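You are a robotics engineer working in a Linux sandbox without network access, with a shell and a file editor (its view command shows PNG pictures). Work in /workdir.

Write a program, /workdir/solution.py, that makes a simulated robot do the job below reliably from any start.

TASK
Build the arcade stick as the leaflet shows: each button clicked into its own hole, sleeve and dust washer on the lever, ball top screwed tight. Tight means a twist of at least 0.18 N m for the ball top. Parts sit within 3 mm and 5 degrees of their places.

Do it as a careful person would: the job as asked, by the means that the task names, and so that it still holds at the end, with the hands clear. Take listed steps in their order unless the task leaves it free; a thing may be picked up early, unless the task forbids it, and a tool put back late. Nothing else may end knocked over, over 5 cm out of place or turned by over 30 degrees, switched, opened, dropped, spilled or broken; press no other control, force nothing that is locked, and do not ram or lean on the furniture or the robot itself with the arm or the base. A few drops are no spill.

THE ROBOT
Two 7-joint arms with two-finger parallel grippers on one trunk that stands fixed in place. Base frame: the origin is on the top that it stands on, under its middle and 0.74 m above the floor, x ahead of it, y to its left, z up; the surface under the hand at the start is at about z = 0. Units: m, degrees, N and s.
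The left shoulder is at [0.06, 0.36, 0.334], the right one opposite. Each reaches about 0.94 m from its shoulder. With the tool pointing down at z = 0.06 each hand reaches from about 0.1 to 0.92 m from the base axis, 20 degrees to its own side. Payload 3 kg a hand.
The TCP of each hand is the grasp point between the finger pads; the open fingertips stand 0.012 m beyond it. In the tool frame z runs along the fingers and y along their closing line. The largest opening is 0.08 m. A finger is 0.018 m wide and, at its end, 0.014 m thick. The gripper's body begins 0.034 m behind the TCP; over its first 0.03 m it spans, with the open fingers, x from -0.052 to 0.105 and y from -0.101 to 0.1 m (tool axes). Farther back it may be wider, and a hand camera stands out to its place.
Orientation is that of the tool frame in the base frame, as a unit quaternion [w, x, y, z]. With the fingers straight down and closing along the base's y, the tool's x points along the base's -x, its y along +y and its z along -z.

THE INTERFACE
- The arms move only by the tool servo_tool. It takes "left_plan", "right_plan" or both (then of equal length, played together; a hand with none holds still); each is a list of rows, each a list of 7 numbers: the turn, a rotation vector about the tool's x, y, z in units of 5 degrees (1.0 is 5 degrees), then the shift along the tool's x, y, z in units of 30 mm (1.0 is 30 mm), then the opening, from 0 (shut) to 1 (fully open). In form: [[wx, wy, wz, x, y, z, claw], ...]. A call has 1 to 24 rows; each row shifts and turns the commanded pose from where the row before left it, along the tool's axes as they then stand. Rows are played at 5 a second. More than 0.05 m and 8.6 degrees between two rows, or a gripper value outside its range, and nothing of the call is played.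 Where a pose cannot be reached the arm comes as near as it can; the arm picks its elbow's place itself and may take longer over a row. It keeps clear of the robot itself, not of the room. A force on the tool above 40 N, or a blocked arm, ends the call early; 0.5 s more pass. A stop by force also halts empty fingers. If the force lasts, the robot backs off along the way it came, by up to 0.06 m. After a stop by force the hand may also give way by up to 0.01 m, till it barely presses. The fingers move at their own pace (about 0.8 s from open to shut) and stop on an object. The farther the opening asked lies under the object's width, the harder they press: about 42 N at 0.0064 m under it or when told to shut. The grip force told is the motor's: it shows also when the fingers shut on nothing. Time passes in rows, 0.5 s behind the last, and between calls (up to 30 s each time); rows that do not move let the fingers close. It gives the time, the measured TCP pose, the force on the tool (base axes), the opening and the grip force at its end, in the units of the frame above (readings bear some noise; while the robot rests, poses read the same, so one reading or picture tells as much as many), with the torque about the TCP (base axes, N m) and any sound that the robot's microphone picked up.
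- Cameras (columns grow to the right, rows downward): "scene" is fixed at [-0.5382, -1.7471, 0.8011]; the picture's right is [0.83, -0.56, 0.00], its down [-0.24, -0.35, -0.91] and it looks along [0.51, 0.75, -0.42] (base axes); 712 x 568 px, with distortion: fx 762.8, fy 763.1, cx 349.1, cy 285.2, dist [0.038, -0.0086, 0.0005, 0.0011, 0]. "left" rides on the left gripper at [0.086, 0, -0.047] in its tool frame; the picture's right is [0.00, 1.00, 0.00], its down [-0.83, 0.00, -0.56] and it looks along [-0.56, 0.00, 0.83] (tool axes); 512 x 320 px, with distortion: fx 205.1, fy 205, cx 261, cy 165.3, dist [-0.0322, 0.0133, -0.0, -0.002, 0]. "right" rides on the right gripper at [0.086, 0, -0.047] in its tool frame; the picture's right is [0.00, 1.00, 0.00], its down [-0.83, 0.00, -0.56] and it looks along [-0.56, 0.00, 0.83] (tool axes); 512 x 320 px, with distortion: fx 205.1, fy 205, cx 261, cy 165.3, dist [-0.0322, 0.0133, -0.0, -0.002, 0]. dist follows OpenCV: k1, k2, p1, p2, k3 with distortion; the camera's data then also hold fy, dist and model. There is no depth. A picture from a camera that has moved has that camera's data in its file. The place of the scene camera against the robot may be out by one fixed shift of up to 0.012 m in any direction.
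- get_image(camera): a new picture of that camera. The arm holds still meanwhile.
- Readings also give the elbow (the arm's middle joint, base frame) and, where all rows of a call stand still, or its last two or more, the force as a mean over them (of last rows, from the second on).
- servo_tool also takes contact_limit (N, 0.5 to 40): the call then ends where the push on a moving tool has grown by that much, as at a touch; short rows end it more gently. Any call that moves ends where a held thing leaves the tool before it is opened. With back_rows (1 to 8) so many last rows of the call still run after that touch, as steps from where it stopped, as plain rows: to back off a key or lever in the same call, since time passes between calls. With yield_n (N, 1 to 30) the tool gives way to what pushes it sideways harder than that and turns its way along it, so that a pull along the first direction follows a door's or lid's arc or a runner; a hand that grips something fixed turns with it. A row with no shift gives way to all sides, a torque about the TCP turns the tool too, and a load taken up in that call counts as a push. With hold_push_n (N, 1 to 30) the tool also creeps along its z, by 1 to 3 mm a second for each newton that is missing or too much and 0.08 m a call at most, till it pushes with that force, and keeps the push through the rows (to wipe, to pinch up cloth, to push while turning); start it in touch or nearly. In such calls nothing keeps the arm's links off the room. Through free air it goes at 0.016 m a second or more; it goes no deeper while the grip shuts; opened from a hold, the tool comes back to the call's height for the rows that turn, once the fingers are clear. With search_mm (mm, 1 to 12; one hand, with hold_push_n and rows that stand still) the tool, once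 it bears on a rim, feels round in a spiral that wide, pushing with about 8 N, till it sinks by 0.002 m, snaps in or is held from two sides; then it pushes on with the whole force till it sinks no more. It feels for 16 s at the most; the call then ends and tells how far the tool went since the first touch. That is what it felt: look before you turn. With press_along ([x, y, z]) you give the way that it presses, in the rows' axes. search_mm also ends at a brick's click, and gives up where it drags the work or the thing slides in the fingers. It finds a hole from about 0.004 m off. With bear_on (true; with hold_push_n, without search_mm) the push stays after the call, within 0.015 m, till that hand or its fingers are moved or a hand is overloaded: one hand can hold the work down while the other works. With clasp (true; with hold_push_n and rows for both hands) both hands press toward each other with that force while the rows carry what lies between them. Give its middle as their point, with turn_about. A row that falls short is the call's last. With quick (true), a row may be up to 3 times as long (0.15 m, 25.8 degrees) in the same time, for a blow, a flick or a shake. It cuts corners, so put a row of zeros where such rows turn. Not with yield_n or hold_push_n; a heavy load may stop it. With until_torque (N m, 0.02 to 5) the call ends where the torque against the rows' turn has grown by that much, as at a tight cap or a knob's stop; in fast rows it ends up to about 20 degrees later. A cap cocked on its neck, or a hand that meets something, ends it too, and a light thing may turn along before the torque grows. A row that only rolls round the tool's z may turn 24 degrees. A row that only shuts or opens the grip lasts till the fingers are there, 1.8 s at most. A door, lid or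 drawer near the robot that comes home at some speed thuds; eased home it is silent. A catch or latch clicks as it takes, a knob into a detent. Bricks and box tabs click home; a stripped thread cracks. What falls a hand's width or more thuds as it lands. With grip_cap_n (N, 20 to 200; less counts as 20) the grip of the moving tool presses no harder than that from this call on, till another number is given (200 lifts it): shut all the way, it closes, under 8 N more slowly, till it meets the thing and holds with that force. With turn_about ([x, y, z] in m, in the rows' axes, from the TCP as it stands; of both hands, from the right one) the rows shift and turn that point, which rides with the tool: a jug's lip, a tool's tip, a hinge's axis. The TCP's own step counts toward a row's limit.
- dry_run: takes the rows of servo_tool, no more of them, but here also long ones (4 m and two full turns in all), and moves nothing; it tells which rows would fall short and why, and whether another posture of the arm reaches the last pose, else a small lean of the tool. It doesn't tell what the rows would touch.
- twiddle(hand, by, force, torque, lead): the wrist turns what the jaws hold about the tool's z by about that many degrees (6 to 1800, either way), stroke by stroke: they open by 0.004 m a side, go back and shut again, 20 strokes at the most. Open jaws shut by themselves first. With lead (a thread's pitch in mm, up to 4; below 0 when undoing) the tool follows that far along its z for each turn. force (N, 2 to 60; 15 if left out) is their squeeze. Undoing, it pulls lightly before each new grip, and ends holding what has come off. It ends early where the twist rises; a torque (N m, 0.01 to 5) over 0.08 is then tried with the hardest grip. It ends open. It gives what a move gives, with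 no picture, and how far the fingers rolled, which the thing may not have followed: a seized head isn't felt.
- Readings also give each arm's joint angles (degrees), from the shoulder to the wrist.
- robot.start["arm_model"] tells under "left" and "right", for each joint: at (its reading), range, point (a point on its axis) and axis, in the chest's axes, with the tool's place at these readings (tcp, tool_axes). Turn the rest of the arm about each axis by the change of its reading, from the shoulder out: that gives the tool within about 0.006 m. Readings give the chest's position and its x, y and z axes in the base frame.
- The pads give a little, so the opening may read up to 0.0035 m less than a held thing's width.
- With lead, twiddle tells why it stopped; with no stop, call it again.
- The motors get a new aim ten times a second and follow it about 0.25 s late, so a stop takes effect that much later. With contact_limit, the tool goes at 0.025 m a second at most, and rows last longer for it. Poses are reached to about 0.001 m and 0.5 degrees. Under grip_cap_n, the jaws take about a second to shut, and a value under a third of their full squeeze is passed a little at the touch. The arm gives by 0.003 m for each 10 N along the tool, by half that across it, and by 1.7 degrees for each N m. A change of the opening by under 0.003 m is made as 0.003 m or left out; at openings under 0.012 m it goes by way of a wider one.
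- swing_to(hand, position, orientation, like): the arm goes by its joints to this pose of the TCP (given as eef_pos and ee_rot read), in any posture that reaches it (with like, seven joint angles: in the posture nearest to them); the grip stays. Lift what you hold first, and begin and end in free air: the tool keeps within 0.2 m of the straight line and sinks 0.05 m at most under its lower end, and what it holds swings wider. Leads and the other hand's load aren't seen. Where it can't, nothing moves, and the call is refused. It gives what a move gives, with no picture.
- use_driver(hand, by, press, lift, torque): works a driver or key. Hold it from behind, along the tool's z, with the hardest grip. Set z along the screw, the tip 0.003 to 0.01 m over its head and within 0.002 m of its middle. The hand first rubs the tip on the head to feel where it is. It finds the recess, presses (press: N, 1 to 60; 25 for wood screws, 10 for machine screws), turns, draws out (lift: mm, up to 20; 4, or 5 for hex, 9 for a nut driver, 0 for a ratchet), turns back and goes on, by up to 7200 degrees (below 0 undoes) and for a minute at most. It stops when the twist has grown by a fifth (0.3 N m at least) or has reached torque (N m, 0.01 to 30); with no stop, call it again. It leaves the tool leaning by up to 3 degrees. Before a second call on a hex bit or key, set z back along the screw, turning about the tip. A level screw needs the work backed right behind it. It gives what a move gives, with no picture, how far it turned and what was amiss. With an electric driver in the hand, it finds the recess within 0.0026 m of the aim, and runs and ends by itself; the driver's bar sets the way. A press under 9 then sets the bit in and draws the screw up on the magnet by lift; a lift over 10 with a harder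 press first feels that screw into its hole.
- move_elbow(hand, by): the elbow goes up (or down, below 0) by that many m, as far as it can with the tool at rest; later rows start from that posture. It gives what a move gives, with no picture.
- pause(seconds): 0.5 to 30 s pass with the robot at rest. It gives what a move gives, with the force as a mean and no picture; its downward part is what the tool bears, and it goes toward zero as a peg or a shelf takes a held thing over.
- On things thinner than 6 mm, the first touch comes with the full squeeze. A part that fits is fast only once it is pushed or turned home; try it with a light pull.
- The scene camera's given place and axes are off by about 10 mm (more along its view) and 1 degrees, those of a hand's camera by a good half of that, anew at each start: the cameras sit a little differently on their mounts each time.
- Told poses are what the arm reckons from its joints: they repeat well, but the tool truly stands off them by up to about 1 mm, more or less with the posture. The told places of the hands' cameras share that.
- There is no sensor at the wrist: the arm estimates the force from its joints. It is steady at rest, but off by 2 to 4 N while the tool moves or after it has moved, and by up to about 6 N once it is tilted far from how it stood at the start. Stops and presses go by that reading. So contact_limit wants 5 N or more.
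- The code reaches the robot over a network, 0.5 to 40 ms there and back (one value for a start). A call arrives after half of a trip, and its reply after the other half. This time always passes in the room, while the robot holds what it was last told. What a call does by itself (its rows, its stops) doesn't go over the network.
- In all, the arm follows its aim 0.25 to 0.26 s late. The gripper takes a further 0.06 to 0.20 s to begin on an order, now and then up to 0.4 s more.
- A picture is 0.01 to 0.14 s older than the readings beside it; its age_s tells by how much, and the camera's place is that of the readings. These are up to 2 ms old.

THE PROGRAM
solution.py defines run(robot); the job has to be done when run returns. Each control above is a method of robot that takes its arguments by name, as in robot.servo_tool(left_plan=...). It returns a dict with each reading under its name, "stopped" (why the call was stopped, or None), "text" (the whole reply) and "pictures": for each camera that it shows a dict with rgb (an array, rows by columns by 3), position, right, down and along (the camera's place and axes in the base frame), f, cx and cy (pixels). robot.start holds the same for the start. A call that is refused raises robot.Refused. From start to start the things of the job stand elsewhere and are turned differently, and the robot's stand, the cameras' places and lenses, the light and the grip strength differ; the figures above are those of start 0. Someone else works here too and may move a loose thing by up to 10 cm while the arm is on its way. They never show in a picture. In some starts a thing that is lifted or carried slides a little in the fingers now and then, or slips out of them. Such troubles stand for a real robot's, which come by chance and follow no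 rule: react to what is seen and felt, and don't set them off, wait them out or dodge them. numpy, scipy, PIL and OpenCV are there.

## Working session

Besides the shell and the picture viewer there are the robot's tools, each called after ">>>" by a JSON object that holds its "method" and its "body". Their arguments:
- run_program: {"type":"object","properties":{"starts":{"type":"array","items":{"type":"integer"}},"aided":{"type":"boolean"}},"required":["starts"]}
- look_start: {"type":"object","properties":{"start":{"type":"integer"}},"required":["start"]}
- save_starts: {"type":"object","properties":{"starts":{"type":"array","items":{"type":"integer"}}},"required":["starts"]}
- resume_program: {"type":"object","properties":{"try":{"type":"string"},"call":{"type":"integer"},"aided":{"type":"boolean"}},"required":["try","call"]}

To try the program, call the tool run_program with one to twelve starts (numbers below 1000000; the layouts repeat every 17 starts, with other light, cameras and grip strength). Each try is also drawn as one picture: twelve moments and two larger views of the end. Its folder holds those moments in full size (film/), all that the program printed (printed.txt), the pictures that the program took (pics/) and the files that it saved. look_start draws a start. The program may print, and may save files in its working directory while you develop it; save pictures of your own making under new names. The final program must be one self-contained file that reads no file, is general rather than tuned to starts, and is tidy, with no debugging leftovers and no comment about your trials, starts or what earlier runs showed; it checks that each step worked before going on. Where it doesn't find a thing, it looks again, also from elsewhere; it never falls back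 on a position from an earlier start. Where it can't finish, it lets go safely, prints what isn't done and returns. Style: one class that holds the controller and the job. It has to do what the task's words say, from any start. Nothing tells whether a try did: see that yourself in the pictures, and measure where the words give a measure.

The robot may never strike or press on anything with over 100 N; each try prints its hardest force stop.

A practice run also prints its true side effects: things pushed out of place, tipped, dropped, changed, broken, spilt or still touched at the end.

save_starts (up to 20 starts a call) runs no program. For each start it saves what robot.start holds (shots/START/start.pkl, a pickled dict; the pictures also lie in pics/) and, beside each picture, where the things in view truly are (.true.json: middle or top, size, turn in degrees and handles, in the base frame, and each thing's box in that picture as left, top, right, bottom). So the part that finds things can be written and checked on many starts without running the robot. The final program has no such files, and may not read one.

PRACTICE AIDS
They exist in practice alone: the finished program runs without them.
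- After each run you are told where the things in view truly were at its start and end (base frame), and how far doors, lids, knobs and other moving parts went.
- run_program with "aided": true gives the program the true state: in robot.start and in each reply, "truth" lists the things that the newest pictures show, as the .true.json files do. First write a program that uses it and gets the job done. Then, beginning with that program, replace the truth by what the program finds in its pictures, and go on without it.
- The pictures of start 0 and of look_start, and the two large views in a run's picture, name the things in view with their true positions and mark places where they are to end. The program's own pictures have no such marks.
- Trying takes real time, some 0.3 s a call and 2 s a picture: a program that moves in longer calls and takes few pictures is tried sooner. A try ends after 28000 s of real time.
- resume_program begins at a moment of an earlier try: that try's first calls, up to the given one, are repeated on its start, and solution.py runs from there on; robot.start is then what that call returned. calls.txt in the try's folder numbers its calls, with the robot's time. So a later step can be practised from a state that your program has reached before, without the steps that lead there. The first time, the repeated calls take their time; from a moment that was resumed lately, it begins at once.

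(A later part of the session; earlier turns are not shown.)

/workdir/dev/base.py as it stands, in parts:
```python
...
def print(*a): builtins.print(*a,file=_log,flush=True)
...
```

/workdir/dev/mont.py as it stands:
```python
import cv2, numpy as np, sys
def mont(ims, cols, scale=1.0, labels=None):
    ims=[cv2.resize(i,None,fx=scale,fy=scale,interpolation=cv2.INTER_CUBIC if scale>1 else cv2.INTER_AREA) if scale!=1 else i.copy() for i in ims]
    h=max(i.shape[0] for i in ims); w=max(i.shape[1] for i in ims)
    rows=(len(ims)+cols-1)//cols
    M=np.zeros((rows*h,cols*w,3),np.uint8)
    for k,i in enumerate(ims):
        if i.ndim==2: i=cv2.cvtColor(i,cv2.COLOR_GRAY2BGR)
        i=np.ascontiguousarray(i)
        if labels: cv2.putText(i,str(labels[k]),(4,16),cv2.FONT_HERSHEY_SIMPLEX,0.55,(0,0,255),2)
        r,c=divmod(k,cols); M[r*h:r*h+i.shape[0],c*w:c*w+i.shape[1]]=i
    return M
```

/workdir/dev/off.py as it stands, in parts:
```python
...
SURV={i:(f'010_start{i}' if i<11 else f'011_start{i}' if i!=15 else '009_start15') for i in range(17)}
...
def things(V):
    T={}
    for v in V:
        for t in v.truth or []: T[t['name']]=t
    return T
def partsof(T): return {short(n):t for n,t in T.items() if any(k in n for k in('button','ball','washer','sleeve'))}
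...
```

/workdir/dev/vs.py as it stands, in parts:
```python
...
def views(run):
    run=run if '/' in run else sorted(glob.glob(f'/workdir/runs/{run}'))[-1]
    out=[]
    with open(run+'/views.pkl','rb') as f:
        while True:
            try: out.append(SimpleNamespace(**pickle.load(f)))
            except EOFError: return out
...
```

```bash
cd /workdir && cat src/6_room.py src/7_parts.py; cat dev/build.sh dev/hook.py dev/e5.py dev/off.py dev/vs.py
```

```text
    # Finding what is in the way

    def leaflet_marks(self, view, _):
        """The rim of a white leaflet."""
        def respond(pixels):
            half = 4 * (pixels[:, 1:2] - pixels[:, :1])
            step = sample(paper, pixels - 1.5 * half) - sample(paper, pixels + 1.5 * half)
            return 25 * np.minimum(step, sample(paper, pixels - 3 * half)
                                   - sample(paper, pixels + 6 * half))

        paper = blur(view.image[..., 2] / view.image.mean(), 0.5)
        corners = np.array([(1, 1, 0), (1, -1, 0), (-1, -1, 0), (-1, 1, 0), (1, 1, 0)]) * LEAFLET
        rim = np.linspace(corners[:-1], corners[1:], 22)[1:-1].reshape(-1, 3)
        return [(rim, np.tile(unit(np.diff(corners, axis=0)), (20, 1)), respond)]

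    def find_leaflets(self, views):
        """The poses of the leaflets that face the robot."""
        def place(state, view):
            return np.linalg.inv(self.eye(view)) @ nudged(plate, state)

        cell, rises = 0.004, np.linspace(-1, 1, 9)
        xs, ys = np.arange(0.2, 0.8, cell), np.arange(-1.5, 0.8, cell)
        height = -LEAFLET[0] * np.sin(np.radians(LEAFLET_PITCH))
        papers = [cv2.morphologyEx(blur(view.image[..., 2] / view.image.mean(), 0.5),
                                   cv2.MORPH_CLOSE, np.ones((3, 3))) for view in views]
        slopes = np.zeros((len(rises), 2, len(xs), len(ys)))
        for slope, rise in zip(slopes, rises):
            count = 0.5
            for view, paper in zip(views, papers):
                pixels = self.pixels(view, lattice(xs, ys, height * (1 + rise)))
                seen = self.shown(view, pixels)
                slope += np.clip(np.gradient(blur(sample(paper, pixels), 0.8)), -0.05, 0.05) * seen
                count = count + seen
            slope /= 0.05 * count
        marks = [(k, side, 1, -side) for k in range(len(rises)) for side in (-1, 1)] + [
            (k, side, 0, -rises[k]) for k in (0, -1) for side in np.linspace(-0.9, 0.9, 10)]
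        yaws = np.arange(-20, 21, 2)
        scores = np.zeros((len(yaws), len(xs), len(ys)))
        for (score, yaw), (k, side, axis, sign) in product(zip(scores, yaws), marks):
            offset = carry(pose(yaw=yaw, pitch=LEAFLET_PITCH), LEAFLET * (rises[k], side, 0))[:2]
            score += sign * np.roll(slopes[k, axis], -np.round(offset / cell).astype(int), (0, 1))
        leaflets = []
        while scores.max() > 0.37 * len(marks):
            turn, x, y = np.unravel_index(scores.argmax(), scores.shape)
            plate = pose((xs[x], ys[y], height), yaws[turn], LEAFLET_PITCH)
            state, _ = self.align(views, place, self.leaflet_marks,
                                  np.array([0.01, 0.01, 1e-6, 1e-6, 1e-6, 0.03]), (4, 2))
            leaflets.append(nudged(plate, state))
            scores[..., np.abs(ys - ys[y]) < 2 * LEAFLET[1] - 0.02] = 0
        return leaflets

    def map_room(self, views):
        """Replaces the first, cautious idea of the room by what the views show."""
        self.leaflets = self.find_leaflets(views)
        self.scenery = []
        for plate in self.leaflets:
            prop = plate @ pose(pitch=-LEAFLET_PITCH) @ pose((0.06, 0, -plate[2, 3]))
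            self.scenery += [prism(plate, LEAFLET), prism(prop, (0.06, 0.15, plate[2, 3] + 0.01))]
        points = lattice(np.arange(0.2, WALLS[0], 0.005), np.arange(-1, WALLS[1], 0.005), 0)
        bare, _ = self.gather(views, points, [self.likeness(view, "table") for view in views])
        known = [prism(self.case, CASE)] + [
            prism(plate @ pose(pitch=-LEAFLET_PITCH) @ pose((0.2, 0, 0)), (0.28, LEAFLET[1], 1))
            for plate in self.leaflets] + self.find_block(views)
        strange = (bare < 0.25) & (prism_distance(points, known).min(-1) > 0.01)
        strange = cv2.morphologyEx(strange.astype(np.uint8), cv2.MORPH_OPEN, np.ones((11, 11)))
        for first in range(0, len(points), 8):
            band = strange[first:first + 8]
            for y, x, across, deep, _ in cv2.connectedComponentsWithStats(band)[2][1:]:
                near, far = points[first + x, y], points[first + x + deep - 1, y + across - 1]
                height = np.interp(far[0], (0.55, 0.63), (0.07, 0.29))
                self.scenery.append(prism(pose((near + far) / 2), (far - near) / 2 + (0.003, 0.003, height)))

    def find_block(self, views):
        """Notes where the peg block stands, if the views show it."""
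        middle, score = self.spot(views, "block", BLOCK, BLOCK[2])
        self.block = [prism(shifted(middle, -BLOCK[2] * UP), BLOCK)] + [
            prism(middle @ pose((x, 0, 0)), (0.008, 0.008, 0.017), 0.008) for x in (-0.07, 0.07)]
        self.block *= bool(score > 0.3)
        return self.block

    # Finding the parts

    def likeness(self, view, name):
        """For each pixel, from 0 to 1, how well it has the colour of the named thing."""
        if name in COLOURS:
            hue, spread, least = COLOURS[name]
            off = ((view.hue - hue + 180) % 360 - 180) / spread
            return (np.clip(1 - off ** 4, 0, 1) * ramp(view.saturation, least, least + 0.14)
                    * ramp(view.value, 0.1, 0.2))
        if name == "table":
            most = np.where(np.abs(view.hue - 36) < 12, 0.55, 0.15)
            return (view.saturation < most) * ramp(view.value, 0.6, 0.8)
        grey = ramp(view.saturation, 0.26, 0.14)
        return grey * (ramp(view.value, 0.3, 0.6) if name == "white" else ramp(view.value, 1.3, 0.9))

    def part_marks(self, name, view, part):
        """A part's outline against its background."""
        def respond(pixels):
            half = 4 * (pixels[:, 1:2] - pixels[:, :1])
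            inner, outer = (sample(smooth, pixels + k * half) for k in (-1, 1))
            contrast = length(inner - outer) / (length(inner + outer).mean(1)[:, None] + 100)
            crest = contrast >= np.maximum(np.roll(contrast, 1, 1), np.roll(contrast, -1, 1))
            within = np.max([sample(like, pixels - k * half) for k in (3, 7)], 0)
            return 100 * contrast * crest * (0.15 + within) * (1 - 0.8 * sample(like, pixels + 4 * half))

        smooth, like = blur(view.image, 0.6), self.likeness(view, name)
        points = surface(SHAPES[name])
        flat = project(view, carry(part, points))
        flat = (flat - flat.mean(0)) @ np.linalg.inv(np.linalg.cholesky(np.cov(flat.T) + 1e-6 * np.eye(2))).T
        sector = (np.arctan2(flat[:, 1], flat[:, 0]) * 20 / np.pi % 40).astype(int)
        order = np.lexsort((length(flat), sector))
        points = points[order[np.diff(sector[order], append=99) > 0]]
        return [(points, unit(np.roll(points, -1, 0) - np.roll(points, 1, 0)), respond)]

    def fit_part(self, name, views, guess, give, reaches=(5, 3, 2, 1.5)):
        """A part's pose near the guess, and how well each view bears it out."""
        state, met = self.align(
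            views, lambda state, view: np.linalg.inv(self.eye(view)) @ nudged(guess, state),
            lambda view, part: self.part_marks(name, view, part), np.array(give), reaches)
        return nudged(guess, state), met

    def candidates(self, name, views):
        """The likeliest places of a loose part, best first: blobs of its colour and size."""
        shape, sizes = SHAPES[name], 2.5 * 1.4 ** np.arange(8)
        blobs = []
        for view in views:
            like = self.likeness(view, name)
            if name in ("white", "washer"):
                like = like * (ramp(view.value, 0.5, 1.7) if name == "white" else ramp(view.value, 0.1, 0.35))
            rows, columns = np.indices(like.shape)
            sights = np.stack([columns, rows, np.ones_like(rows)], -1) @ np.linalg.inv(view.lens).T
            eye = self.eye(view)
            size = (shape.size * view.lens[0, 0] * np.maximum(-sights @ eye[2, :3], 0.1)
                    / (eye[2, 3] - 0.03) * np.sqrt(length(sights)))
            steps = np.clip(np.log(size / sizes[0]) / np.log(1.4), 0, len(sizes) - 1).round()
            blob = np.zeros_like(like)
            for step in np.unique(steps).astype(int):
                soft = blur(like, 0.3 * sizes[step])
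                around = np.sort([np.roll(soft, offset, (0, 1)) for offset in
                                  (1.7 * sizes[step] * circle(8)[:, :2]).round().astype(int)], 0)
                blob += (steps == step) * (blur(like, 0.6 * sizes[step]) - around[5:].mean(0))
            blobs.append(np.maximum(blob, 0))
        points = lattice(np.arange(-0.05, WALLS[0], 0.004), np.arange(-1, WALLS[1], 0.004), 0)
        from_case = prism_distance(points + 0.01 * UP, [prism(self.case, CASE)])[..., 0]
        levels = [points + (height + PANEL * (from_case < 0))[..., None] * UP
                  for height in (0.004, 0.016, 0.026)]
        scores = np.array([mean * count / (count + 1.0) for mean, count in
                           (self.gather(views, level, blobs) for level in levels)])
        scores *= ramp(from_case, 0.8, 0.25) * (prism_distance(points, self.scenery).min(-1) > -0.01)
        found = []
        for _ in range(3):
            level, x, y = np.unravel_index(scores.argmax(), scores.shape)
            found.append((scores.max(), levels[level][x, y]))
            scores[:, length(points - points[x, y]) < 0.04] = 0
        return found

#!/bin/bash
# usage: build.sh [extra dev files]; none -> clean final program
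cd /workdir; cat src/*.py "$@" > solution.py; python3 -m py_compile solution.py && wc -l solution.py


# ---------------- development hooks ----------------
import pickle as _pk, time as _tm, traceback as _tb
np.set_printoptions(suppress=True, precision=4, linewidth=220)
_log = open("log.txt", "w")
def log(*a): print(*a, file=_log, flush=True)
_B = ArcadeStickBuilder
_act, _pic = _B.act, _B.picture
_B.ncall = 0; _B.npic = 0
def _act2(self, control, **k):
    self.ncall += 1
    try:
        r = _act(self, control, **k)
    except self.robot.Refused as e:
        log("  REFUSED", control, str(e)[:200], np.round(k.get("like", 0)), np.round(k.get("position", 0), 3)); raise
    if control != "get_image":
        h = k.get("hand") or ("left" if "left_plan" in k else "right")
        ex = {a: v for a, v in r.items() if not a.startswith(("left_", "right_", "chest", "left joints", "right joints")) and a not in ("time", "text", "pictures", "truth", "stops so far") and v}
        op = {a: v for a, v in k.items() if a not in ("hand", "position", "orientation", "like") and "plan" not in a}
        if control == "swing_to": op = "dq %.0f" % np.abs(self.joints(h) - k["like"]).max(), self.joints(h).round().tolist()
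        log(f"  #{self.ncall} t={r.get('time', 0):.1f} {control[:5]} {h[0]} n{len(k.get(h + '_plan', []))}", self.tool(h)[:3, 3], "w", self.width(h), "F", self.force(h), "T", self.readings[h + "_ft_torque"], op or "", ex or "")
    return r
def _pic2(self, hand):
    v = _pic(self, hand)
    v.truth = self.readings.get("truth"); v.n = self.npic; self.npic += 1
    v.tag = "/".join(f.name for f in _tb.extract_stack()[-4:-1])
    d = {k: getattr(v, k) for k in ("hand", "rgb", "told", "lens", "distortion", "tool", "width", "joints", "truth", "n", "tag")}
    d["state"] = _pk.dumps({k: getattr(self, k, None) for k in ("mount", "case", "parts", "done", "scenery", "boards", "white", "held", "load")})
    with open("views.pkl", "ab") as f: _pk.dump(d, f)
    log(f"  #{self.ncall} PIC {v.n} {hand} {v.tag}")
    return v
_B.act, _B.picture = _act2, _pic2
_B.obstacles=lambda s:s.scenery
def run(robot):
    b=ArcadeStickBuilder(robot)
    for h in HANDS:
        t=b.tool(h); b.move(h,shifted(t,[0,0,max(.40-t[2,3],.01)]))
    for h in HANDS:
        try: b.park(h)
        except RuntimeError as e: log('ERR',e)
    def look(*a):
        try: return b.look(a[0],np.array(a[1]),*a[2:])
        except RuntimeError as e: log('ERR',e)
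    v=look('right',[.33,-.3,0],.5,0,30)
    c=[t for t in v.truth if t['name']=='arcade stick case'][0]['centre']; y=c[1]; c=[c[0],y,PANEL]
    for h,s in(('right',-1),('left',1)):
        look(h,[.25,y+s*.2,0],.42,0,34)
        look(h,[.48,y+s*.2,0],.5,0,10)
        look(h,[.48,y+s*.22,0],.48,-s*90,34)
        look(h,c,.25,-70,10)
        look(h,c,.27,0,30)
        look(h,c,.25,70,10)
        look(h,c,.25,0,-5)
        b.park(h)
    print('time',b.readings['time'])
"""offline harness"""
import sys,glob,time,os,pickle; sys.path.insert(0,'/workdir/dev')
from truth import *
from vs import views,save
exec(compile(''.join(open(f).read() for f in sorted(glob.glob('/workdir/src/*.py'))),'/workdir/solution.py','exec'))
np.set_printoptions(suppress=True,precision=2,linewidth=200)
SURV={i:(f'010_start{i}' if i<11 else f'011_start{i}' if i!=15 else '009_start15') for i in range(17)}
def short(n): return {'shaft':'sleeve','dust':'washer'}.get(n.split()[0],n.split()[0])
def things(V):
    T={}
    for v in V:
        for t in v.truth or []: T[t['name']]=t
    return T
def partsof(T): return {short(n):t for n,t in T.items() if any(k in n for k in('button','ball','washer','sleeve'))}
def yawof(M): return np.degrees(np.arctan2(M[1,0],M[0,0]))
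def new():
    b=ArcadeStickBuilder(SimpleNamespace(start=start(2))); return b
def load(i,cal=True):
    b=new(); V=views(SURV[i])
    if cal:
        b.mount,b.case=pickle.load(open(f'/workdir/dev/cal/{i}.pkl','rb')); b.calibrated=set(HANDS)
    for v in V: b.develop(v)
    return b,V,things(V)
def truepose(n,t):
    return pose(np.array(t['centre'])+[0,0,{'sleeve':0,'washer':0,'ball':-.0005}.get(n,.0258-.017)])
def overlay(b,n,v,F,size=256,half=None):
    c=b.pixels(v,F[:3,3]); pts=b.part_marks(n,v,np.linalg.inv(b.eye(v))@F)[0][0]; u=b.pixels(v,carry(F,pts))
    c=(u.max(0)+u.min(0))/2; half=half or abs(u-c).max()*1.4+2; k=size/2/half
    im=cv2.warpAffine(np.clip(v.image,0,255).astype(np.uint8),np.array([[k,0,size/2-k*c[0]],[0,k,size/2-k*c[1]]]),(size,size),flags=cv2.INTER_CUBIC)
    for p,s in zip(u,b.shown(v,u)): cv2.circle(im,tuple(((p-c)*k+size/2).round().astype(int)),1,(0,255,0) if s else (255,0,255),-1)
    return im
import sys,pickle,glob; sys.path.insert(0,'/workdir/dev')
from types import SimpleNamespace
from mont import *
def views(run):
    run=run if '/' in run else sorted(glob.glob(f'/workdir/runs/{run}'))[-1]
    out=[]
    with open(run+'/views.pkl','rb') as f:
        while True:
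            try: out.append(SimpleNamespace(**pickle.load(f)))
            except EOFError: return out
def save(ims,cols=3,sc=1,labels=None): cv2.imwrite('/workdir/view/a.png',mont([np.ascontiguousarray(i[:,:,::-1]) if i.ndim==3 else i for i in ims],cols,sc,labels))
if __name__=='__main__':
    V=views(sys.argv[1]); idx=eval(sys.argv[2]) if len(sys.argv)>2 and sys.argv[2]!='-' else range(len(V))
    V=[V[i] for i in idx if i<len(V)]
    save([v.rgb for v in V],int(sys.argv[3]) if len(sys.argv)>3 else 3,float(sys.argv[4]) if len(sys.argv)>4 else 1,[f"{v.n} {v.hand[0]} {v.tag.split('/')[-1]}" for v in V])
```

```bash
cd /workdir && cat dev/e3.py dev/e4.py dev/e6.py dev/t_cal.py dev/t_room.py dev/t_fit.py dev/reach.py dev/lay.py dev/truth.py; python3 dev/lay.py | head -60; ls runs | head -50
```

```text
def best(h,p,R,ref):
    Q=ik(h,np.array(p,float),R,1); return Q[np.linalg.norm(Q-ref,axis=1).argmin()]
def run(robot):
    np.set_printoptions(suppress=True,linewidth=200)
    b=B(robot); t0=time.time()
    def sw(h,p,R,ref): return b.swing(h,p,R,like=list(map(float,best(h,p,R,ref))))
    C=np.array([.3496,-.1468,0]); at=lambda u,v,z: C+rz(-87)@np.array([u,v,z])/1e3
    b.move('left',[0.4,0.1,0.36],down(0)); b.move('left',[0.4,0.3,0.3],down(0))
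    b.move('right',[0.4,-0.336,0.33],down(0)); b.move('right',[0.435,-0.336,0.1],down(0),0.6)
    b.move('right',[0.435,-0.336,0.06],down(0)); b.shot('right','pre')
    b.move('right',[0.435,-0.336,0.034],down(0)); b.shot('right','at')
    b.grip('right',0); b.shot('right','shut')
    b.move('right',[0.435,-0.336,0.15],down(0)); b.move('right',[0.35,-0.2,0.2],down(90)); b.shot('right','held')
    Rl=down(-90,-56)
    b.look('left',[0.35,-0.2,0.185],0.2,Rl,'btn')
    b.look('left',[0.35,-0.2,0.185],0.155,Rl,'btn')
    b.move('left',[0.35,0.1,0.25],Rl)
    b.move('right',at(12,20,110),down(0)); b.move('right',at(12,20,92),down(0)); b.shot('right','over')
    o=b.move('right',at(12,20,62),down(0),contact_limit=8); b.shot('right','in')
    b.grip('right',0.55); b.move('right',at(12,20,100),down(0)); print([t for t in b.shot('right','rel')['truth'] if 'yellow' in t['name']])
    b.grip('right',0); b.move('right',at(12,20,85),down(0))
    b.move('right',at(12,20,55),down(0),contact_limit=6)
    o=b.move('right',at(12,20,55),down(0),contact_limit=30,step=0.002); print(o['text'])
    b.move('right',at(12,20,110),down(0)); print([t for t in b.shot('right','pressed')['truth'] if 'yellow' in t['name']])
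    b.move('right',at(50,-50,110),down(0)); b.move('right',at(50,-50,68),down(0))
    for k in range(8):
        o=b.upd(robot.servo_tool(right_plan=[[0,0,0,0,0,1/30,0]])); print(o['right_eef_pos'],o['right_ft_force'])
    b.move('right',at(50,-50,130),down(0)); b.move('right',at(-78,8,130),down(0));b.move('right',at(-78,8,103),down(0))
    for k in range(6):
        o=b.upd(robot.servo_tool(right_plan=[[0,0,0,0,0,1/30,0]])); print(o['right_eef_pos'],o['right_ft_force'])
    b.move('right',at(-78,8,150),down(0),1); b.move('right',[0.38,-0.3,0.3],down(0))
    b.look('left',at(-78,8,70),0.13,down(-90,-50),'lever')
    b.look('left',at(-78,8,70),0.09,down(-90,-50),'lever')
    b.move('left',[0.3,0.05,0.2],down(-70,0))
    b.move('left',[0.234,0.168,0.2],down(-45,0))
    print('real',time.time()-t0)
def run(robot):
    np.set_printoptions(suppress=True,linewidth=200)
    b=B(robot); t0=time.time(); h='left'
    C=np.array([.3749,-.1622,0]); at=lambda u,v,z: C+rz(-87)@np.array([u,v,z])/1e3
    def tr(tag,n): print(tag,[{k:v for k,v in t.items() if k!='box'} for t in b.shot(h,tag)['truth'] if n in t['name']])
    def sink(n,mm,rows=1):
        for k in range(n):
            o=b.upd(robot.servo_tool(**{h+'_plan':[[0,0,0,0,0,mm/30/rows,b.claw[h]]]*rows})); print('  ',o[h+'_eef_pos'],o[h+'_ft_force'],o[h+'_gripper_width'],o['stopped'] or '',b.extra(o))
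            if o[h+'_ft_force'][2]>6 or o['stopped']: break
    b.move(h,[0.4,0.05,0.36],down(0)); R=down(-90)
    b.move(h,[0.354,0.024,0.1],R,0.4); b.move(h,[0.354,0.024,0.06],R); tr('pre','sleeve')
    b.move(h,[0.354,0.024,0.028],R,step=.01); b.grip(h,0); tr('shut','sleeve')
    b.move(h,[0.354,0.024,0.135],R); b.move(h,at(-78,8,135),R); b.move(h,at(-78,8,120),R,step=.005); tr('over','sleeve')
    sink(14,4,3); tr('on','sleeve'); b.grip(h,0.4); b.move(h,at(-78,8,120),R); tr('rel','sleeve')
    b.move(h,[0.281,0.086,0.12],R,0.75); R=down(0); b.move(h,[0.281,0.086,0.1],R); b.move(h,[0.281,0.086,0.05],R); tr('pre','washer')
    b.move(h,[0.281,0.086,0.0275],R,step=.005); b.grip(h,0); tr('shut','washer')
    b.move(h,[0.281,0.086,0.05],R,step=.005); b.move(h,[0.281,0.086,0.12],R); b.move(h,at(-78,8,120),R); b.move(h,at(-78,8,98),R,step=.005); tr('over','washer')
    sink(11,3,3); tr('on','washer'); b.grip(h,0.7); b.move(h,at(-78,8,120),R); tr('rel','washer')
    R=down(-45)
    b.move(h,[0.3,0.1,0.12],R,0.75); b.move(h,[0.234,0.168,0.06],R); tr('pre','ball')
    b.move(h,[0.234,0.168,0.021],R,step=.01); b.grip(h,0); tr('shut','ball')
    b.move(h,[0.25,0.14,0.06],R); b.move(h,[0.3,0.05,0.13],R); b.move(h,at(-78,8,130),R); b.move(h,at(-78,8,113),R,step=.005); tr('over','ball')
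    sink(10,1.5,2); tr('on','ball')
    def rep(tag,o): print(tag,o['time'],o[h+'_eef_pos'],o[h+'_gripper_width'],o[h+'_ft_force'],o[h+'_ft_torque'],o[h+'_joint angles'],o['stopped'],b.extra(o))
    rep('search',b.upd(robot.servo_tool(left_plan=[[0,0,0,0,0,0,0]]*3,hold_push_n=5))); tr('s','ball')
    rep('turn',b.upd(robot.servo_tool(left_plan=[[0,0,4,0,0,0,0]]*9,hold_push_n=5))); tr('t','ball')
    rep('pull',b.upd(robot.servo_tool(left_plan=[[0,0,0,0,0,-1/30,0]]*4))); tr('p','ball')
    rep('back',b.upd(robot.servo_tool(left_plan=[[0,0,0,0,0,1/30,0]]*3))); tr('p','ball')
    for k in range(3):
        t=time.time(); o=b.upd(robot.twiddle(hand=h,by=1800,force=15,torque=0.25,lead=1.0)); print(time.time()-t,o['time'],o[h+'_eef_pos'],o[h+'_ee_rot'],o[h+'_gripper_width'],o[h+'_ft_force'],o['stopped'],b.extra(o)); tr('tw','ball')
        if 'no stop' not in o['text'] and k>1: break
    b.move(h,at(-78,8,160),None,1); tr('end','a')
    print('real',time.time()-t0)
import re
_B.obstacles=lambda s:[(0.6,0,0,0.23,2,0,0.28,30),(0.6,0,0,.6,2,0,.04,0),(.342,-.138,0,.085,.14,0,.09,0)]
def dry(b,h,*goals):
    now=b.tool(h); rows=[]
    for g in goals:
        rows.append([*Rotation.from_matrix(now[:3,:3].T@g[:3,:3]).as_rotvec(degrees=True)/5,*now[:3,:3].T@(g[:3,3]-now[:3,3])/.03,.6]); now=g
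    return b.robot.dry_run(**{h+'_plan':np.array(rows).tolist()})
def report(b,h,q):
    Z=np.zeros((0,4)); c,r=b.balls(h,q[None],b.width(h),Z); d,s=b.balls(OTHER[h],b.joints(OTHER[h])[None],.08,Z); c=c[0]; d=d[0]; out=''
    for n,D,o in(('other',length(c[:,None]-d)-r[:,None]-s,0),('self',length(c[23:,None]-c[:10])-r[23:,None]-r[:10],23),('stand',prism_distance(c[10:],STAND)-r[10:,None],10)):
        i,j=np.unravel_index(D.argmin(),D.shape); out+=f' {n} {D.min()*1e3:.0f} ({i+o},{j})'
    return out
def run(robot):
    b=ArcadeStickBuilder(robot); rec=[]
    for h in HANDS:
        b.opening[h]=.05; t=b.tool(h); b.move(h,shifted(t,[0,0,max(.40-t[2,3],.01)]))
    for h in HANDS: b.park(h)
    jobs=[('right',az,y,t,f) for az in(-30,-70) for y,t,f in((0,36,0),(0,48,0),(0,56,0),(180,-36,0),(20,48,0),(0,12,1),(0,24,1),(180,0,1),(180,-12,1),(180,-24,1),(45,12,1),(90,0,1),(135,-12,1))]
    jobs+=[('left',az,y,t,0) for az in(10,45) for y,t in((0,0),(0,24),(0,48),(180,0),(180,-24),(90,0),(-90,0))]
    for h,az,y,t,f in jobs:
      try:
        b.park(OTHER[h])
        u=np.array([np.cos(np.radians(az)),np.sin(np.radians(az)),0]); e=np.array([.06,-.36,0])
        G=[hand_pose(e+u*d+[0,0,.033],az+y,t) for d in np.linspace(.24,.075,23)]
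        g=shifted(G[0],[0,0,.11]); q,_=b.postures(h,g[None]); q=q[(np.abs(q[:,4])>90)==f]
        if len(q): q=q[b.clearance(h,q,b.obstacles())>.005]
        if not len(q): log('PROBE',h,az,y,t,f,'no posture'); continue
        q=q[(b.strain(h,q)**8).sum(1).argmin()]; b.swing(h,q)
        s=dry(b,h,*G).get(h+' hand would fall short',''); k=int(re.findall(r'\d+',s)[0]); m=re.search(r': (.*?); short by ([\d.]+) m and ([\d.]+)',s)
        lim=shifted(G[k-1],u*float(m[2])); q=b.joints(h)[None]
        for g in G[:k-1]+[lim]: q,ok=b.solve(h,g[None],q,6)
        log('PROBE',h[0],az,y,t,f,'row',k,'dist %.3f'%length(lim[:2,3]-e[:2]),m[1][-16:],m[2],m[3],report(b,h,q[0]),ok[0],q[0].round().astype(int), 'ALT' if 'no clear' not in s else '')
      except RuntimeError as x: log('PROBE',h,az,y,t,f,x)
from off import *
def cal(b,views,S,loose):
    m,case,_=b.calibrate(views,S)
    if not loose: return m,case,None
    ids={id(v):k for k,v in enumerate(views)}
    def place(s,v):
        k=12+3*ids[id(v)]; return np.linalg.inv(shifted(b.eye(v,s[:6]),s[k:k+3]))@nudged(case,s[6:12])
    give=np.array([0.008]*3+[0.01]*3+[0.02,0.02,2e-4,1e-6,1e-6,0.05]+[loose]*3*len(views))
    s,met=b.align(views,place,b.case_marks,give,(2,1.5),np.r_[m,np.zeros(len(give)-6)])
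    return s[:6],nudged(case,s[6:12]),s[12:].reshape(-1,3)
D={}
for i in range(17):
    b,V,T=load(i,False); f=f'/tmp/S{i}.pkl'
    if not os.path.exists(f): pickle.dump([b.sight_case(v) for v in V],open(f,'wb'))
    S=pickle.load(open(f,'rb')); c=T['arcade stick case']
    for loose in(0,.0002,.0006):
        M={};C={}
        for h in HANDS:
            ids=[k for k,v in enumerate(V) if v.hand==h and S[k] is not None]
            M[h],C[h],o=cal(b,[V[k] for k in ids],[S[k] for k in ids],loose)
            if i in(2,3) and loose==.0006: print(i,h,M[h][:3]*1e3,np.degrees(M[h][3:]),'\n',o.T*1e3)
        D.setdefault(loose,[]).append([yawof(C['left'])-yawof(C['right']),*(C['left']-C['right'])[:2,3]*1e3,*(C['right'][:2,3]-c['centre'][:2])*1e3])
        if loose==.0006: pickle.dump((M,C['right']),open(f'/workdir/dev/cal/{i}.pkl','wb'))
for k,d in D.items(): print(k,np.sqrt(np.mean(np.square(d),0)))
from off import *
ims=[]; R={}
for i in range(17):
    b,V,T=load(i); W=[V[k] for k in(0,1,2,3,8,9,10)]; b.map_room(W)
    pts=lattice(np.arange(.72,0,-.004),np.arange(.55,-1,-.004),0)
    im=np.stack([b.gather(W,pts,[v.image[...,c].copy() for v in W])[0] for c in range(3)],-1).clip(0,255).astype(np.uint8)
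    for z,col in((.05,(255,0,0)),(.15,(0,0,255)),(.015,(0,255,0))):
        d=prism_distance(pts+z*UP,b.scenery if z>.02 else b.block).min(-1); im[abs(d)<.003]=col
    ims.append(im); t0=time.time()
    for n,t in partsof(T).items():
        F=b.candidates(n,W); ok=[length((p-t['centre'])[:2])<.012 for s,p in F]
        good=max([s for (s,p),o in zip(F,ok) if o]+[0]); bad=[(round(float(s),2),p) for (s,p),o in zip(F,ok) if not o][0]
        R.setdefault(n,[]).append((good,bad[0]))
        if good<bad[0]*1.3: print(i,n,t['centre'],'%.2f'%good,bad)
print(time.time()-t0)
for n,r in R.items(): print(n,np.percentile(r,[0,50,100],axis=0).T.ravel())
save(ims,4,1,list(range(17)))
from off import *
R={}
rng=np.random.default_rng(0)
for i in range(17):
    b,V,T=load(i); P=partsof(T)
    for n,t in P.items():
        M=truepose(n,t); t0=time.time()
        W=[v for v in V if b.shown(v,b.pixels(v,M[:3,3]+.02*circle(6))).all()]
        F,met=b.fit_part(n,W,shifted(M,rng.normal(0,.002,3)),[.01,.01,.01,1e-6,1e-6,1e-6],(4,2,1.5))
        R.setdefault(n,[]).append([*(F-M)[:3,3]*1e3,np.median(met),len(W),time.time()-t0])
for n,r in R.items():
    r=np.array(r); print(n.ljust(7),'mean',r.mean(0),'sd',r[:,:3].std(0),'max',abs(r[:,:3]).max(0),'min met %.2f'%r[:,3].min())
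import sys,time; sys.path.insert(0,'/workdir/dev')
from truth import *
exec(''.join(open(f'/workdir/src/{n}.py').read() for n in('0_head','1_util','2_arm')))
np.set_printoptions(suppress=True,precision=0,linewidth=200)
DY={0:-.3,1:-.1,3:-.3,10:-.3,11:-.3,13:-.3,16:-.2}
def world(i):
    T=truth(i); dy=DY.get(i,0); c=T['arcade stick case']; C=pose([*c['centre'][:2],0],c['yaw'])
    L=T.get('arcade stick leaflet',{'centre':[.59,c['centre'][1]],'yaw':-90})
    O={'case':(*c['centre'][:2],c['yaw'],.127,.072,.014,.054,0),'lever':(*carry(C,[*LEVER,0])[:2],0,0,0,.008,.089,0),
       'l':(*L['centre'][:2],L['yaw']+90,.0965,.21,.005,.27,30),'g':(.469,-.66+dy,0,.0965,.21,.005,.27,30),'s':(.51,.46+dy,0,.04,.28,.005,.07,0),'c':(.639,.46+dy,0,.075,.21,.005,.285,20)}
    P={n.split()[0]:t['centre'] for n,t in T.items() if any(k in n for k in('button','ball','washer','sleeve'))}
    for n,p in P.items(): O[n]=(*p[:2],0,0,0,.008 if n=='shaft' else .019,p[2]+(.004 if n=='dust' else .017),0)
    return C,O,P
if __name__=='__main__':
  for i in range(17):
    b=ArcadeStickBuilder(SimpleNamespace(start=start(i)))
    for h in HANDS: b.readings[h+'_joint angles']=PARKED[h]
    C,O,P=world(i); out=[]; t0=time.time()
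    for n,p in P.items():
        z={'shaft':p[2]+.013,'dust':.027,'ball':p[2]+.004}.get(n,.031); cand=list(product(range(-180,180,15),(0,-12,12,-24,24,36,48)))
        ways=[]
        for yaw,t in cand:
            g=hand_pose([*p[:2],z],yaw,t); u=shifted(g,.015*UP); ways.append([shifted(u,-.035*g[:3,2]),u,g])
        best=[]
        for h in HANDS:
            c,q=b.rate(h,ways,[o for k,o in O.items() if k!=n],.03 if n=='shaft' else .05); c=c+np.array([abs(t)/24+.5*(t!=0) for y,t in cand]); k=c.argmin(); best.append((c[k],h,cand[k],q[k],np.isfinite(c).sum()))
        m=min(best,key=lambda x:x[0])
        if m[0]>1.5:
            b.obstacles=lambda:list(O.values()); t1=time.time(); r=b.route(m[1],m[3]) if np.isfinite(m[0]) else None
            print(i,n,p[:2],*[f'{h[0]} {c:.1f} {cd} n{k}' for c,h,cd,q,k in best],m[3],'route',r and len(r),round(time.time()-t1,1))
  print(time.time()-t0)
import sys; sys.path.insert(0,'/workdir/dev')
from reach import *
from mont import mont
ims=[]
ids=eval(sys.argv[1])
for i in ids:
    im=np.full((340,520,3),255,np.uint8); f=lambda p:(int(160-p[1]*420),int(320-p[0]*420))
    for n,t in truth(i).items():
        if 'size' in t:
            a,b=np.array(t['size'][:2])/2; M=pose(t['centre'],t['yaw'])
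            pts=np.array([f(p) for p in carry(M,[[a,b,0],[a,-b,0],[-a,-b,0],[-a,b,0]])])
            cv2.polylines(im,[pts],True,(0,0,0)); cv2.putText(im,n[:5],f(t['centre']),0,.35,(200,0,0))
    for y in(-.36,.36): cv2.circle(im,f((.06,y)),30,(0,150,0))
    ims.append(im)
cv2.imwrite('/workdir/view/a.png',mont(ims,3,1,ids))
import json,pickle
def truth(i):
    T={}
    for c in ['scene','left','right']:
        for t in json.load(open(f'/workdir/shots/{i}/pics/000_{c}.true.json'))['things']:
            T[t['name']]=t
    return T
def start(i): return pickle.load(open(f'/workdir/shots/{i}/start.pkl','rb'))
002_start15
004_start2
005_start2
006_start2
007_start2
008_start2
009_start10
009_start15
010_start0
010_start1
010_start10
010_start2
010_start3
010_start4
010_start5
010_start6
010_start7
010_start8
010_start9
011_start11
011_start12
011_start13
011_start14
011_start16
012_start12
013_start12Traceback (most recent call last):
  File "/workdir/dev/lay.py", line 5, in <module>
    ids=eval(sys.argv[1])
             ~~~~~~~~^^^
IndexError: list index out of range
```

```bash
cd /workdir && python3 dev/vs.py '010_start2' - 4 0.9
```

```text
(no output)
```

View /workdir/start0/pics/000_scene.png

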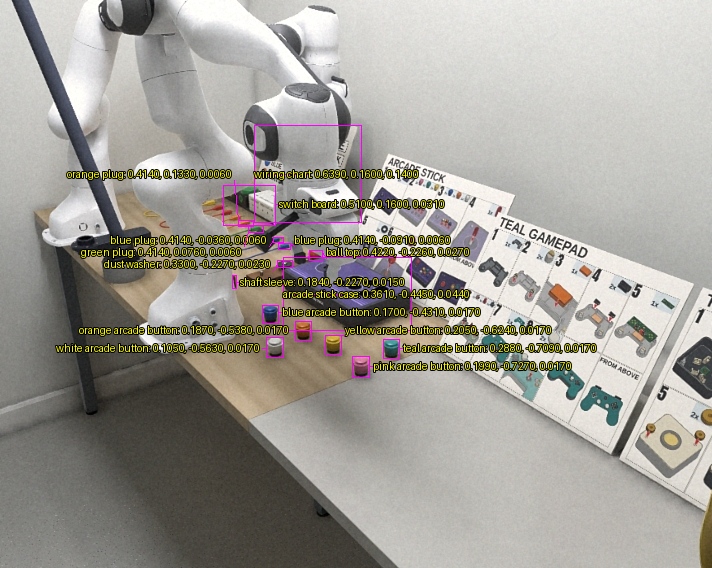

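View /workdir/view/a.png

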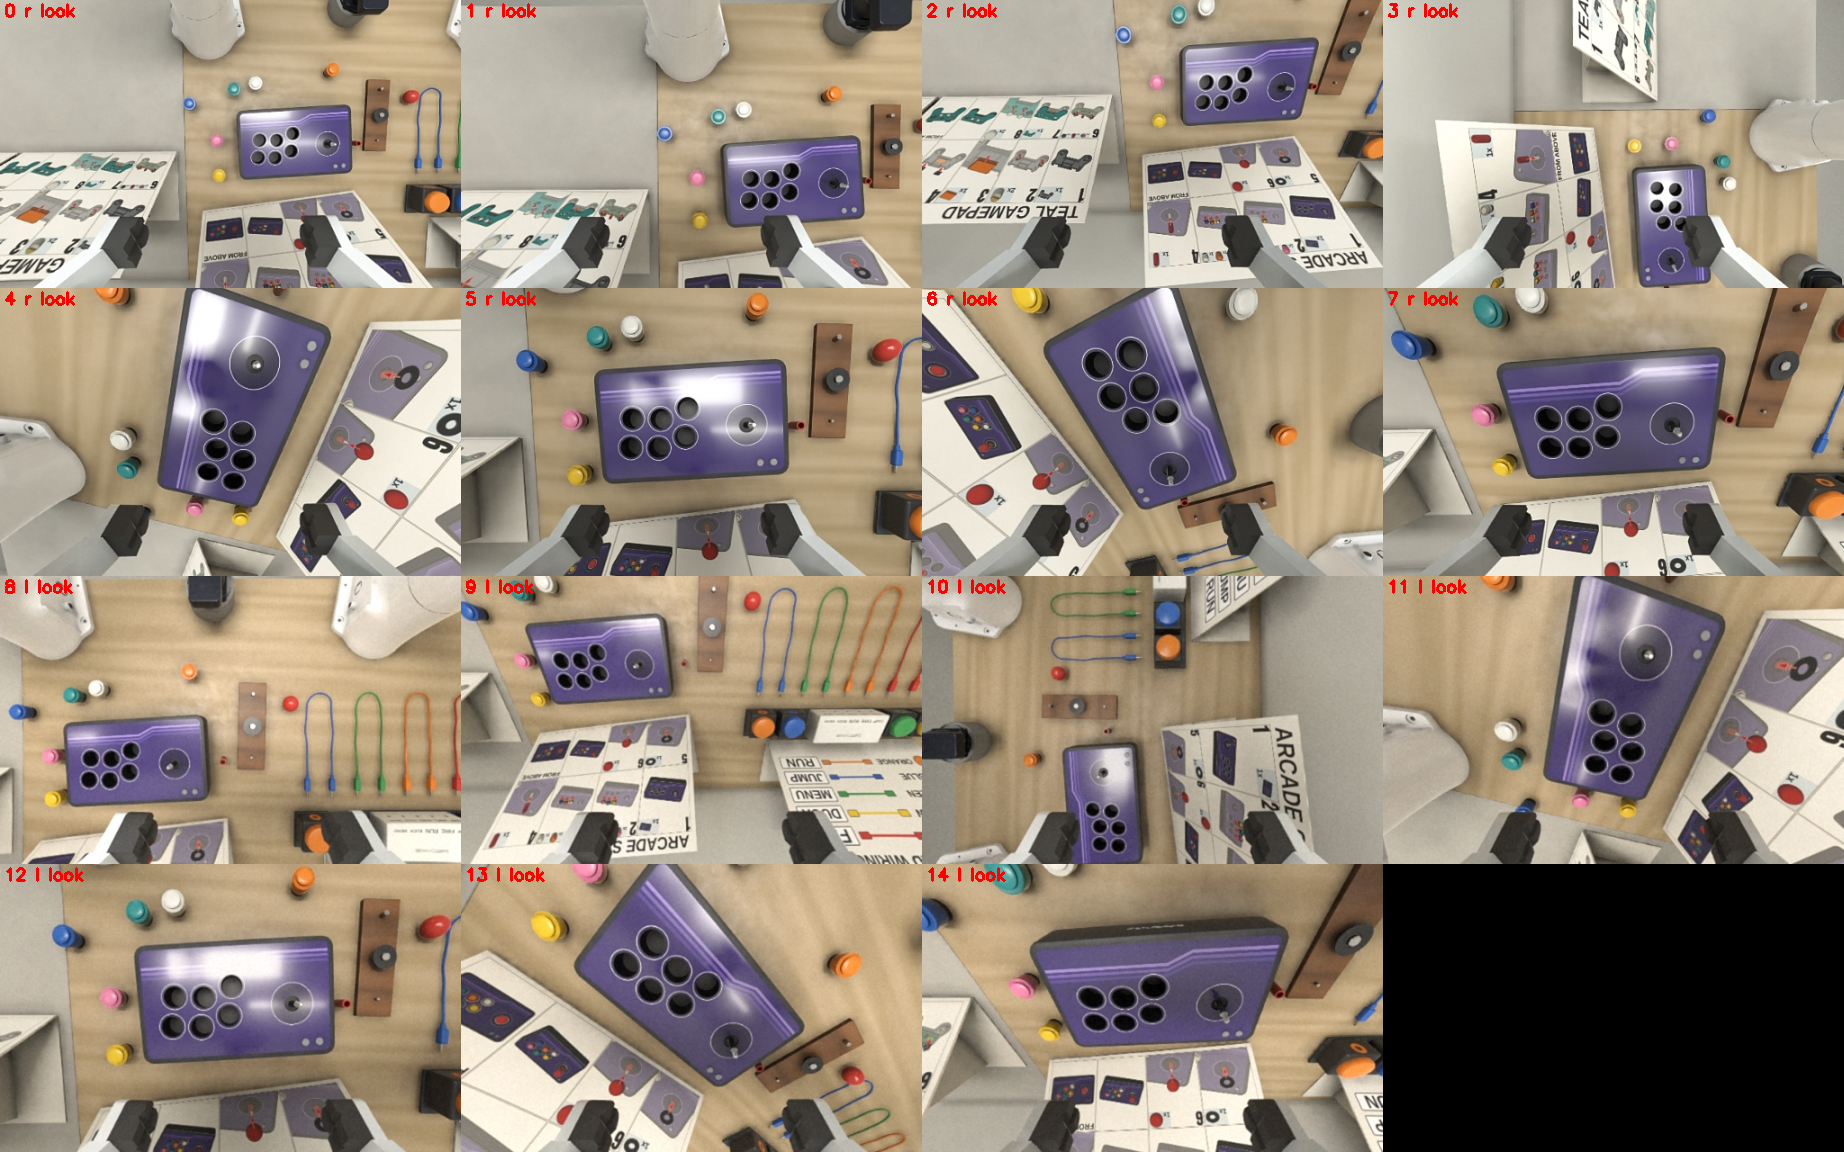

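```bash
cd /workdir/dev && cat > /tmp/p.py <<'E'
from off import *
for i in range(17):
    V=views(SURV[i]); T=things(V); c=T['arcade stick case']
    print(i,'case',c['centre'][:2],c['yaw'],' '.join(f"{n[:3]}({t['centre'][0]*1e3:.0f},{t['centre'][1]*1e3:.0f},{t['centre'][2]*1e3:.0f})" for n,t in sorted(partsof(T).items())))
print(T['ball top'] if 'ball top' in T else None)
print(list(T))
E
PYTHONPATH=. python3 /tmp/p.py
```

```text
Traceback (most recent call last):
  File "/tmp/p.py", line 1, in <module>
    from off import *
  File "/workdir/dev/off.py", line 4, in <module>
    from vs import views,save
  File "/workdir/dev/vs.py", line 3, in <module>
    from mont import *
  File "/workdir/dev/mont.py", line 1, in <module>
    import cv2, numpy as np, sys
ModuleNotFoundError: No module named 'cv2'
```

```bash
cd /workdir/dev && cp /tmp/p.py t_list.py && python3 t_list.py; cat ../runs/010_start2/log.txt | cut -c1-200 | head -30; ls ../runs/010_start2
```

```text
0 case [0.361, -0.445] -88.0 bal(422,-226,27) blu(170,-431,17) ora(187,-538,17) pin(199,-727,17) sle(184,-227,15) tea(288,-709,17) was(330,-227,23) whi(105,-563,17) yel(205,-624,17)
1 case [0.324, -0.234] -96.0 bal(181,-36,17) blu(152,-512,17) ora(196,-423,17) pin(243,-490,17) sle(447,-222,15) tea(169,-211,17) was(349,-25,23) whi(92,-228,17) yel(431,-470,17)
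2 case [0.35, -0.147] -87.0 bal(234,168,17) blu(250,-409,17) ora(167,-45,17) pin(344,-341,17) sle(354,24,15) tea(215,-295,17) was(281,86,23) whi(200,-241,17) yel(435,-336,17)
3 case [0.351, -0.459] -94.0 bal(203,-240,17) blu(277,-675,17) ora(179,-722,17) pin(203,-596,17) sle(197,-401,15) tea(140,-632,17) was(371,-250,23) whi(208,-474,17) yel(420,-662,17)
4 case [0.33, -0.109] -87.0 bal(156,165,17) blu(192,-179,17) ora(241,-341,17) pin(106,-175,17) sle(446,-96,15) tea(199,-240,17) was(268,125,23) whi(469,-315,17) yel(441,-383,17)
5 case [0.277, -0.15] 91.0 bal(205,154,17) blu(444,-251,17) ora(427,-363,17) pin(308,-347,17) sle(391,31,15) tea(410,-92,17) was(371,118,23) whi(245,-351,17) yel(437,-153,17)
6 case [0.347, -0.104] -90.0 bal(519,81,17) blu(371,-324,17) ora(119,-141,17) pin(250,-430,17) sle(204,-116,15) tea(261,-331,17) was(289,123,23) whi(194,-171,17) yel(392,-389,17)
7 case [0.356, -0.125] -86.0 bal(400,137,17) blu(149,-166,17) ora(212,-248,17) pin(313,-330,17) sle(83,-42,15) tea(370,-393,17) was(253,115,23) whi(184,-39,17) yel(576,-380,17)
8 case [0.356, -0.114] -86.0 bal(363,166,17) blu(260,-297,17) ora(138,-193,17) pin(411,-408,17) sle(156,97,15) tea(203,-103,17) was(330,85,23) whi(198,-310,17) yel(284,-388,17)
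9 case [0.236, -0.125] -130.0 bal(333,163,17) blu(463,-254,17) ora(198,-354,17) pin(290,-388,17) sle(288,77,25) tea(275,-322,17) was(330,85,23) whi(371,-338,17) yel(517,-337,17)
10 case [0.367, -0.403] -89.0 bal(138,-245,17) blu(359,-632,17) ora(247,-511,17) pin(252,-591,17) sle(568,-221,15) tea(94,-561,17) was(330,-215,23) whi(180,-509,17) yel(128,-664,17)
11 case [0.358, -0.418] -87.0 bal(191,-260,17) blu(227,-526,17) ora(162,-416,17) pin(416,-652,17) sle(370,-210,25) tea(89,-703,17) was(322,-226,23) whi(281,-623,17) yel(232,-690,17)
12 case [0.342, -0.138] -88.0 bal(439,144,17) blu(90,-163,17) ora(532,-352,17) pin(277,-345,17) sle(221,-110,15) tea(153,-184,17) was(302,106,23) whi(459,-374,17) yel(269,-414,17)
13 case [0.348, -0.41] -91.0 bal(411,-131,17) blu(293,-696,17) ora(300,-616,17) pin(100,-719,17) sle(189,-479,15) tea(197,-622,17) was(308,-203,23) whi(411,-617,17) yel(356,-632,17)
14 case [0.347, -0.145] -89.0 bal(209,2,17) blu(329,-356,17) ora(219,-314,17) pin(165,-152,17) sle(263,170,15) tea(448,-387,17) was(350,67,23) whi(251,-450,17) yel(209,-227,17)
15 case [0.299, -0.115] -85.0 bal(276,103,27) blu(393,-311,17) ora(266,-430,17) pin(268,-298,17) sle(101,-127,15) tea(556,-363,17) was(367,119,23) whi(208,-316,17) yel(473,-383,17)
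16 case [0.34, -0.33] -90.0 bal(451,-154,17) blu(388,-600,17) ora(193,-361,17) pin(176,-258,17) sle(136,-145,15) tea(134,-628,17) was(330,-115,23) whi(246,-591,17) yel(354,-514,17)
{'name': 'ball top', 'centre': [0.451, -0.154, 0.017], 'size': [0.035, 0.035, 0.034], 'yaw': 91.0, 'tilt': 0, 'foot_top_z': [0.0, 0.034]}
['arcade stick case', 'shaft sleeve', 'dust washer', 'orange arcade button', 'pink arcade button', 'white arcade button', 'teal arcade button', 'blue arcade button', 'yellow arcade button', 'ball top', 'arcade stick leaflet', 'gamepad leaflet', 'peg block', 'blue plug', 'blue lead', 'green plug']
  #1 t=1.4 servo l n4 [ 0.4843 -0.0152  0.4003] w 0.08 F [ 0.5 -1.  -0.9] T [0.02, 0.2, -0.07]  
  #2 t=2.5 servo r n3 [ 0.4043 -0.5006  0.4002] w 0.08 F [-0.4  0.5 -1. ] T [-0.27, 0.08, 0.04]  
  #3 t=4.2 swing l n0 [0.4094 0.3604 0.549 ] w 0.08 F [-0.6  0.3  0.4] T [0.13, 0.13, 0.02] ('dq 0', [0.0, -35.0, 0.0, 120.0, -0.0, 95.0, 0.0]) 
  #4 t=5.5 swing r n0 [ 0.3628 -0.5352  0.5489] w 0.08 F [ 0.9  0.6 -1.6] T [-0.44, 0.21, -0.07] ('dq 0', [-30.0, -35.0, 0.0, 120.0, 0.0, 95.0, -30.0]) 
  #5 t=7.5 swing r n0 [ 0.3843 -0.2992  0.4175] w 0.08 F [ 1.3 -2.7  0.5] T [-0.01, 0.25, -0.33] ('dq 0', [5.0, -21.0, 2.0, 126.0, 5.0, 105.0, 7.0]) 
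  #6 PIC 0 right run/look/look
  #7 t=8.8 swing r n0 [ 0.3272 -0.3473  0.3327] w 0.08 F [ 2.3 -1.6  0.8] T [-0.11, 0.41, 0.03] ('dq 0', [0.0, -27.0, 1.0, 144.0, 1.0, 97.0, 1.0]) 
  #8 PIC 1 right run/look/look
  #9 t=9.8 swing r n0 [ 0.3879 -0.3472  0.4114] w 0.08 F [ 0.6  0.3 -2. ] T [-0.04, 0.31, -0.07] ('dq 1', [0.0, -35.0, 1.0, 139.0, 1.0, 87.0, 1.0]) 
  #10 PIC 2 right run/look/look
  #11 t=12.0 swing r n0 [ 0.4797 -0.2851  0.3928] w 0.08 F [-0.6 -0.3 -1.2] T [-0.26, 0.03, 0.14] ('dq 1', [20.0, -16.0, 4.0, 129.0, -30.0, 83.0, -59.0]) 
  #12 PIC 3 right run/look/look
  #13 t=16.2 swing r n0 [ 0.3472 -0.1396  0.2277] w 0.08 F [1.2 0.8 0.2] T [-0.37, 0.24, 0.03] ('dq 2', [22.0, -25.0, 13.0, 161.0, 23.0, 43.0, 88.0]) 
  #14 PIC 4 right run/look/look
  #15 t=18.6 swing r n0 [ 0.4029 -0.1467  0.239 ] w 0.08 F [ 0.2 -1.6 -0.7] T [-0.22, 0.01, -0.08] ('dq 2', [24.0, -1.0, 2.0, 133.0, 13.0, 77.0, 20.0]) 
  #16 PIC 5 right run/look/look
  #17 t=20.5 swing r n0 [ 0.3472 -0.1543  0.2275] w 0.08 F [ 1.2  0.3 -0.7] T [-0.21, 0.2, 0.0] ('dq 0', [34.0, -20.0, 4.0, 156.0, -5.0, 53.0, -29.0]) 
  #18 PIC 6 right run/look/look
  #19 t=22.6 swing r n0 [ 0.3417 -0.1469  0.2276] w 0.08 F [ 1.2 -0.6 -1.3] T [-0.21, 0.22, 0.02] ('dq 1', [29.0, -20.0, 6.0, 156.0, 10.0, 54.0, 28.0]) 
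  #20 PIC 7 right run/look/look
  #21 t=25.1 swing r n0 [ 0.3625 -0.5346  0.5487] w 0.08 F [ 1.1  2.4 -2.2] T [-0.24, 0.2, -0.04] ('dq 0', [-30.0, -35.0, 0.0, 120.0, 0.0, 95.0, -30.0]) 
  #22 t=26.9 swing l n0 [0.327  0.0526 0.3331] w 0.08 F [ 1.3 -1.7  1.4] T [0.43, 0.14, -0.01] ('dq 1', [33.0, -8.0, 6.0, 127.0, 21.0, 89.0, 33.0]) 
  #23 PIC 8 left run/look/look
  #24 t=28.0 swing l n0 [0.3882 0.0532 0.4109] w 0.08 F [0.6 0.4 1.1] T [0.05, 0.04, 0.08] ('dq 1', [35.0, -15.0, 5.0, 122.0, 8.0, 81.0, 38.0]) 
  #25 PIC 9 left run/look/look
  #26 t=30.5 swing l n0 [ 0.4797 -0.0092  0.393 ] w 0.08 F [ 0.5 -2.4  2.6] T [0.2, 0.12, 0.08] ('dq 2', [47.0, 17.0, 4.0, 87.0, -22.0, 103.0, -40.0]) 
  #27 PIC 10 left run/look/look
  #28 t=31.6 swing l n0 [ 0.4728 -0.0575  0.4221] w 0.08 F [ 1.6 -0.3  3. ] T [0.14, 0.42, 0.14] ('dq 0', [48.0, 20.0, 4.0, 76.0, -18.0, 106.0, -29.0]) 
  #29 t=33.3 swing l n0 [ 0.3475 -0.1398  0.2279] w 0.08 F [ 0.3 -0.7  0.1] T [0.25, 0.09, 0.23] ('dq 2', [55.0, 17.0, 6.0, 110.0, -4.0, 63.0, -7.0]) 
  #30 PIC 11 left run/look/look
calls.txt
film
film.png
log.txt
pics
printed.txt
solution.py
views.pkl
```

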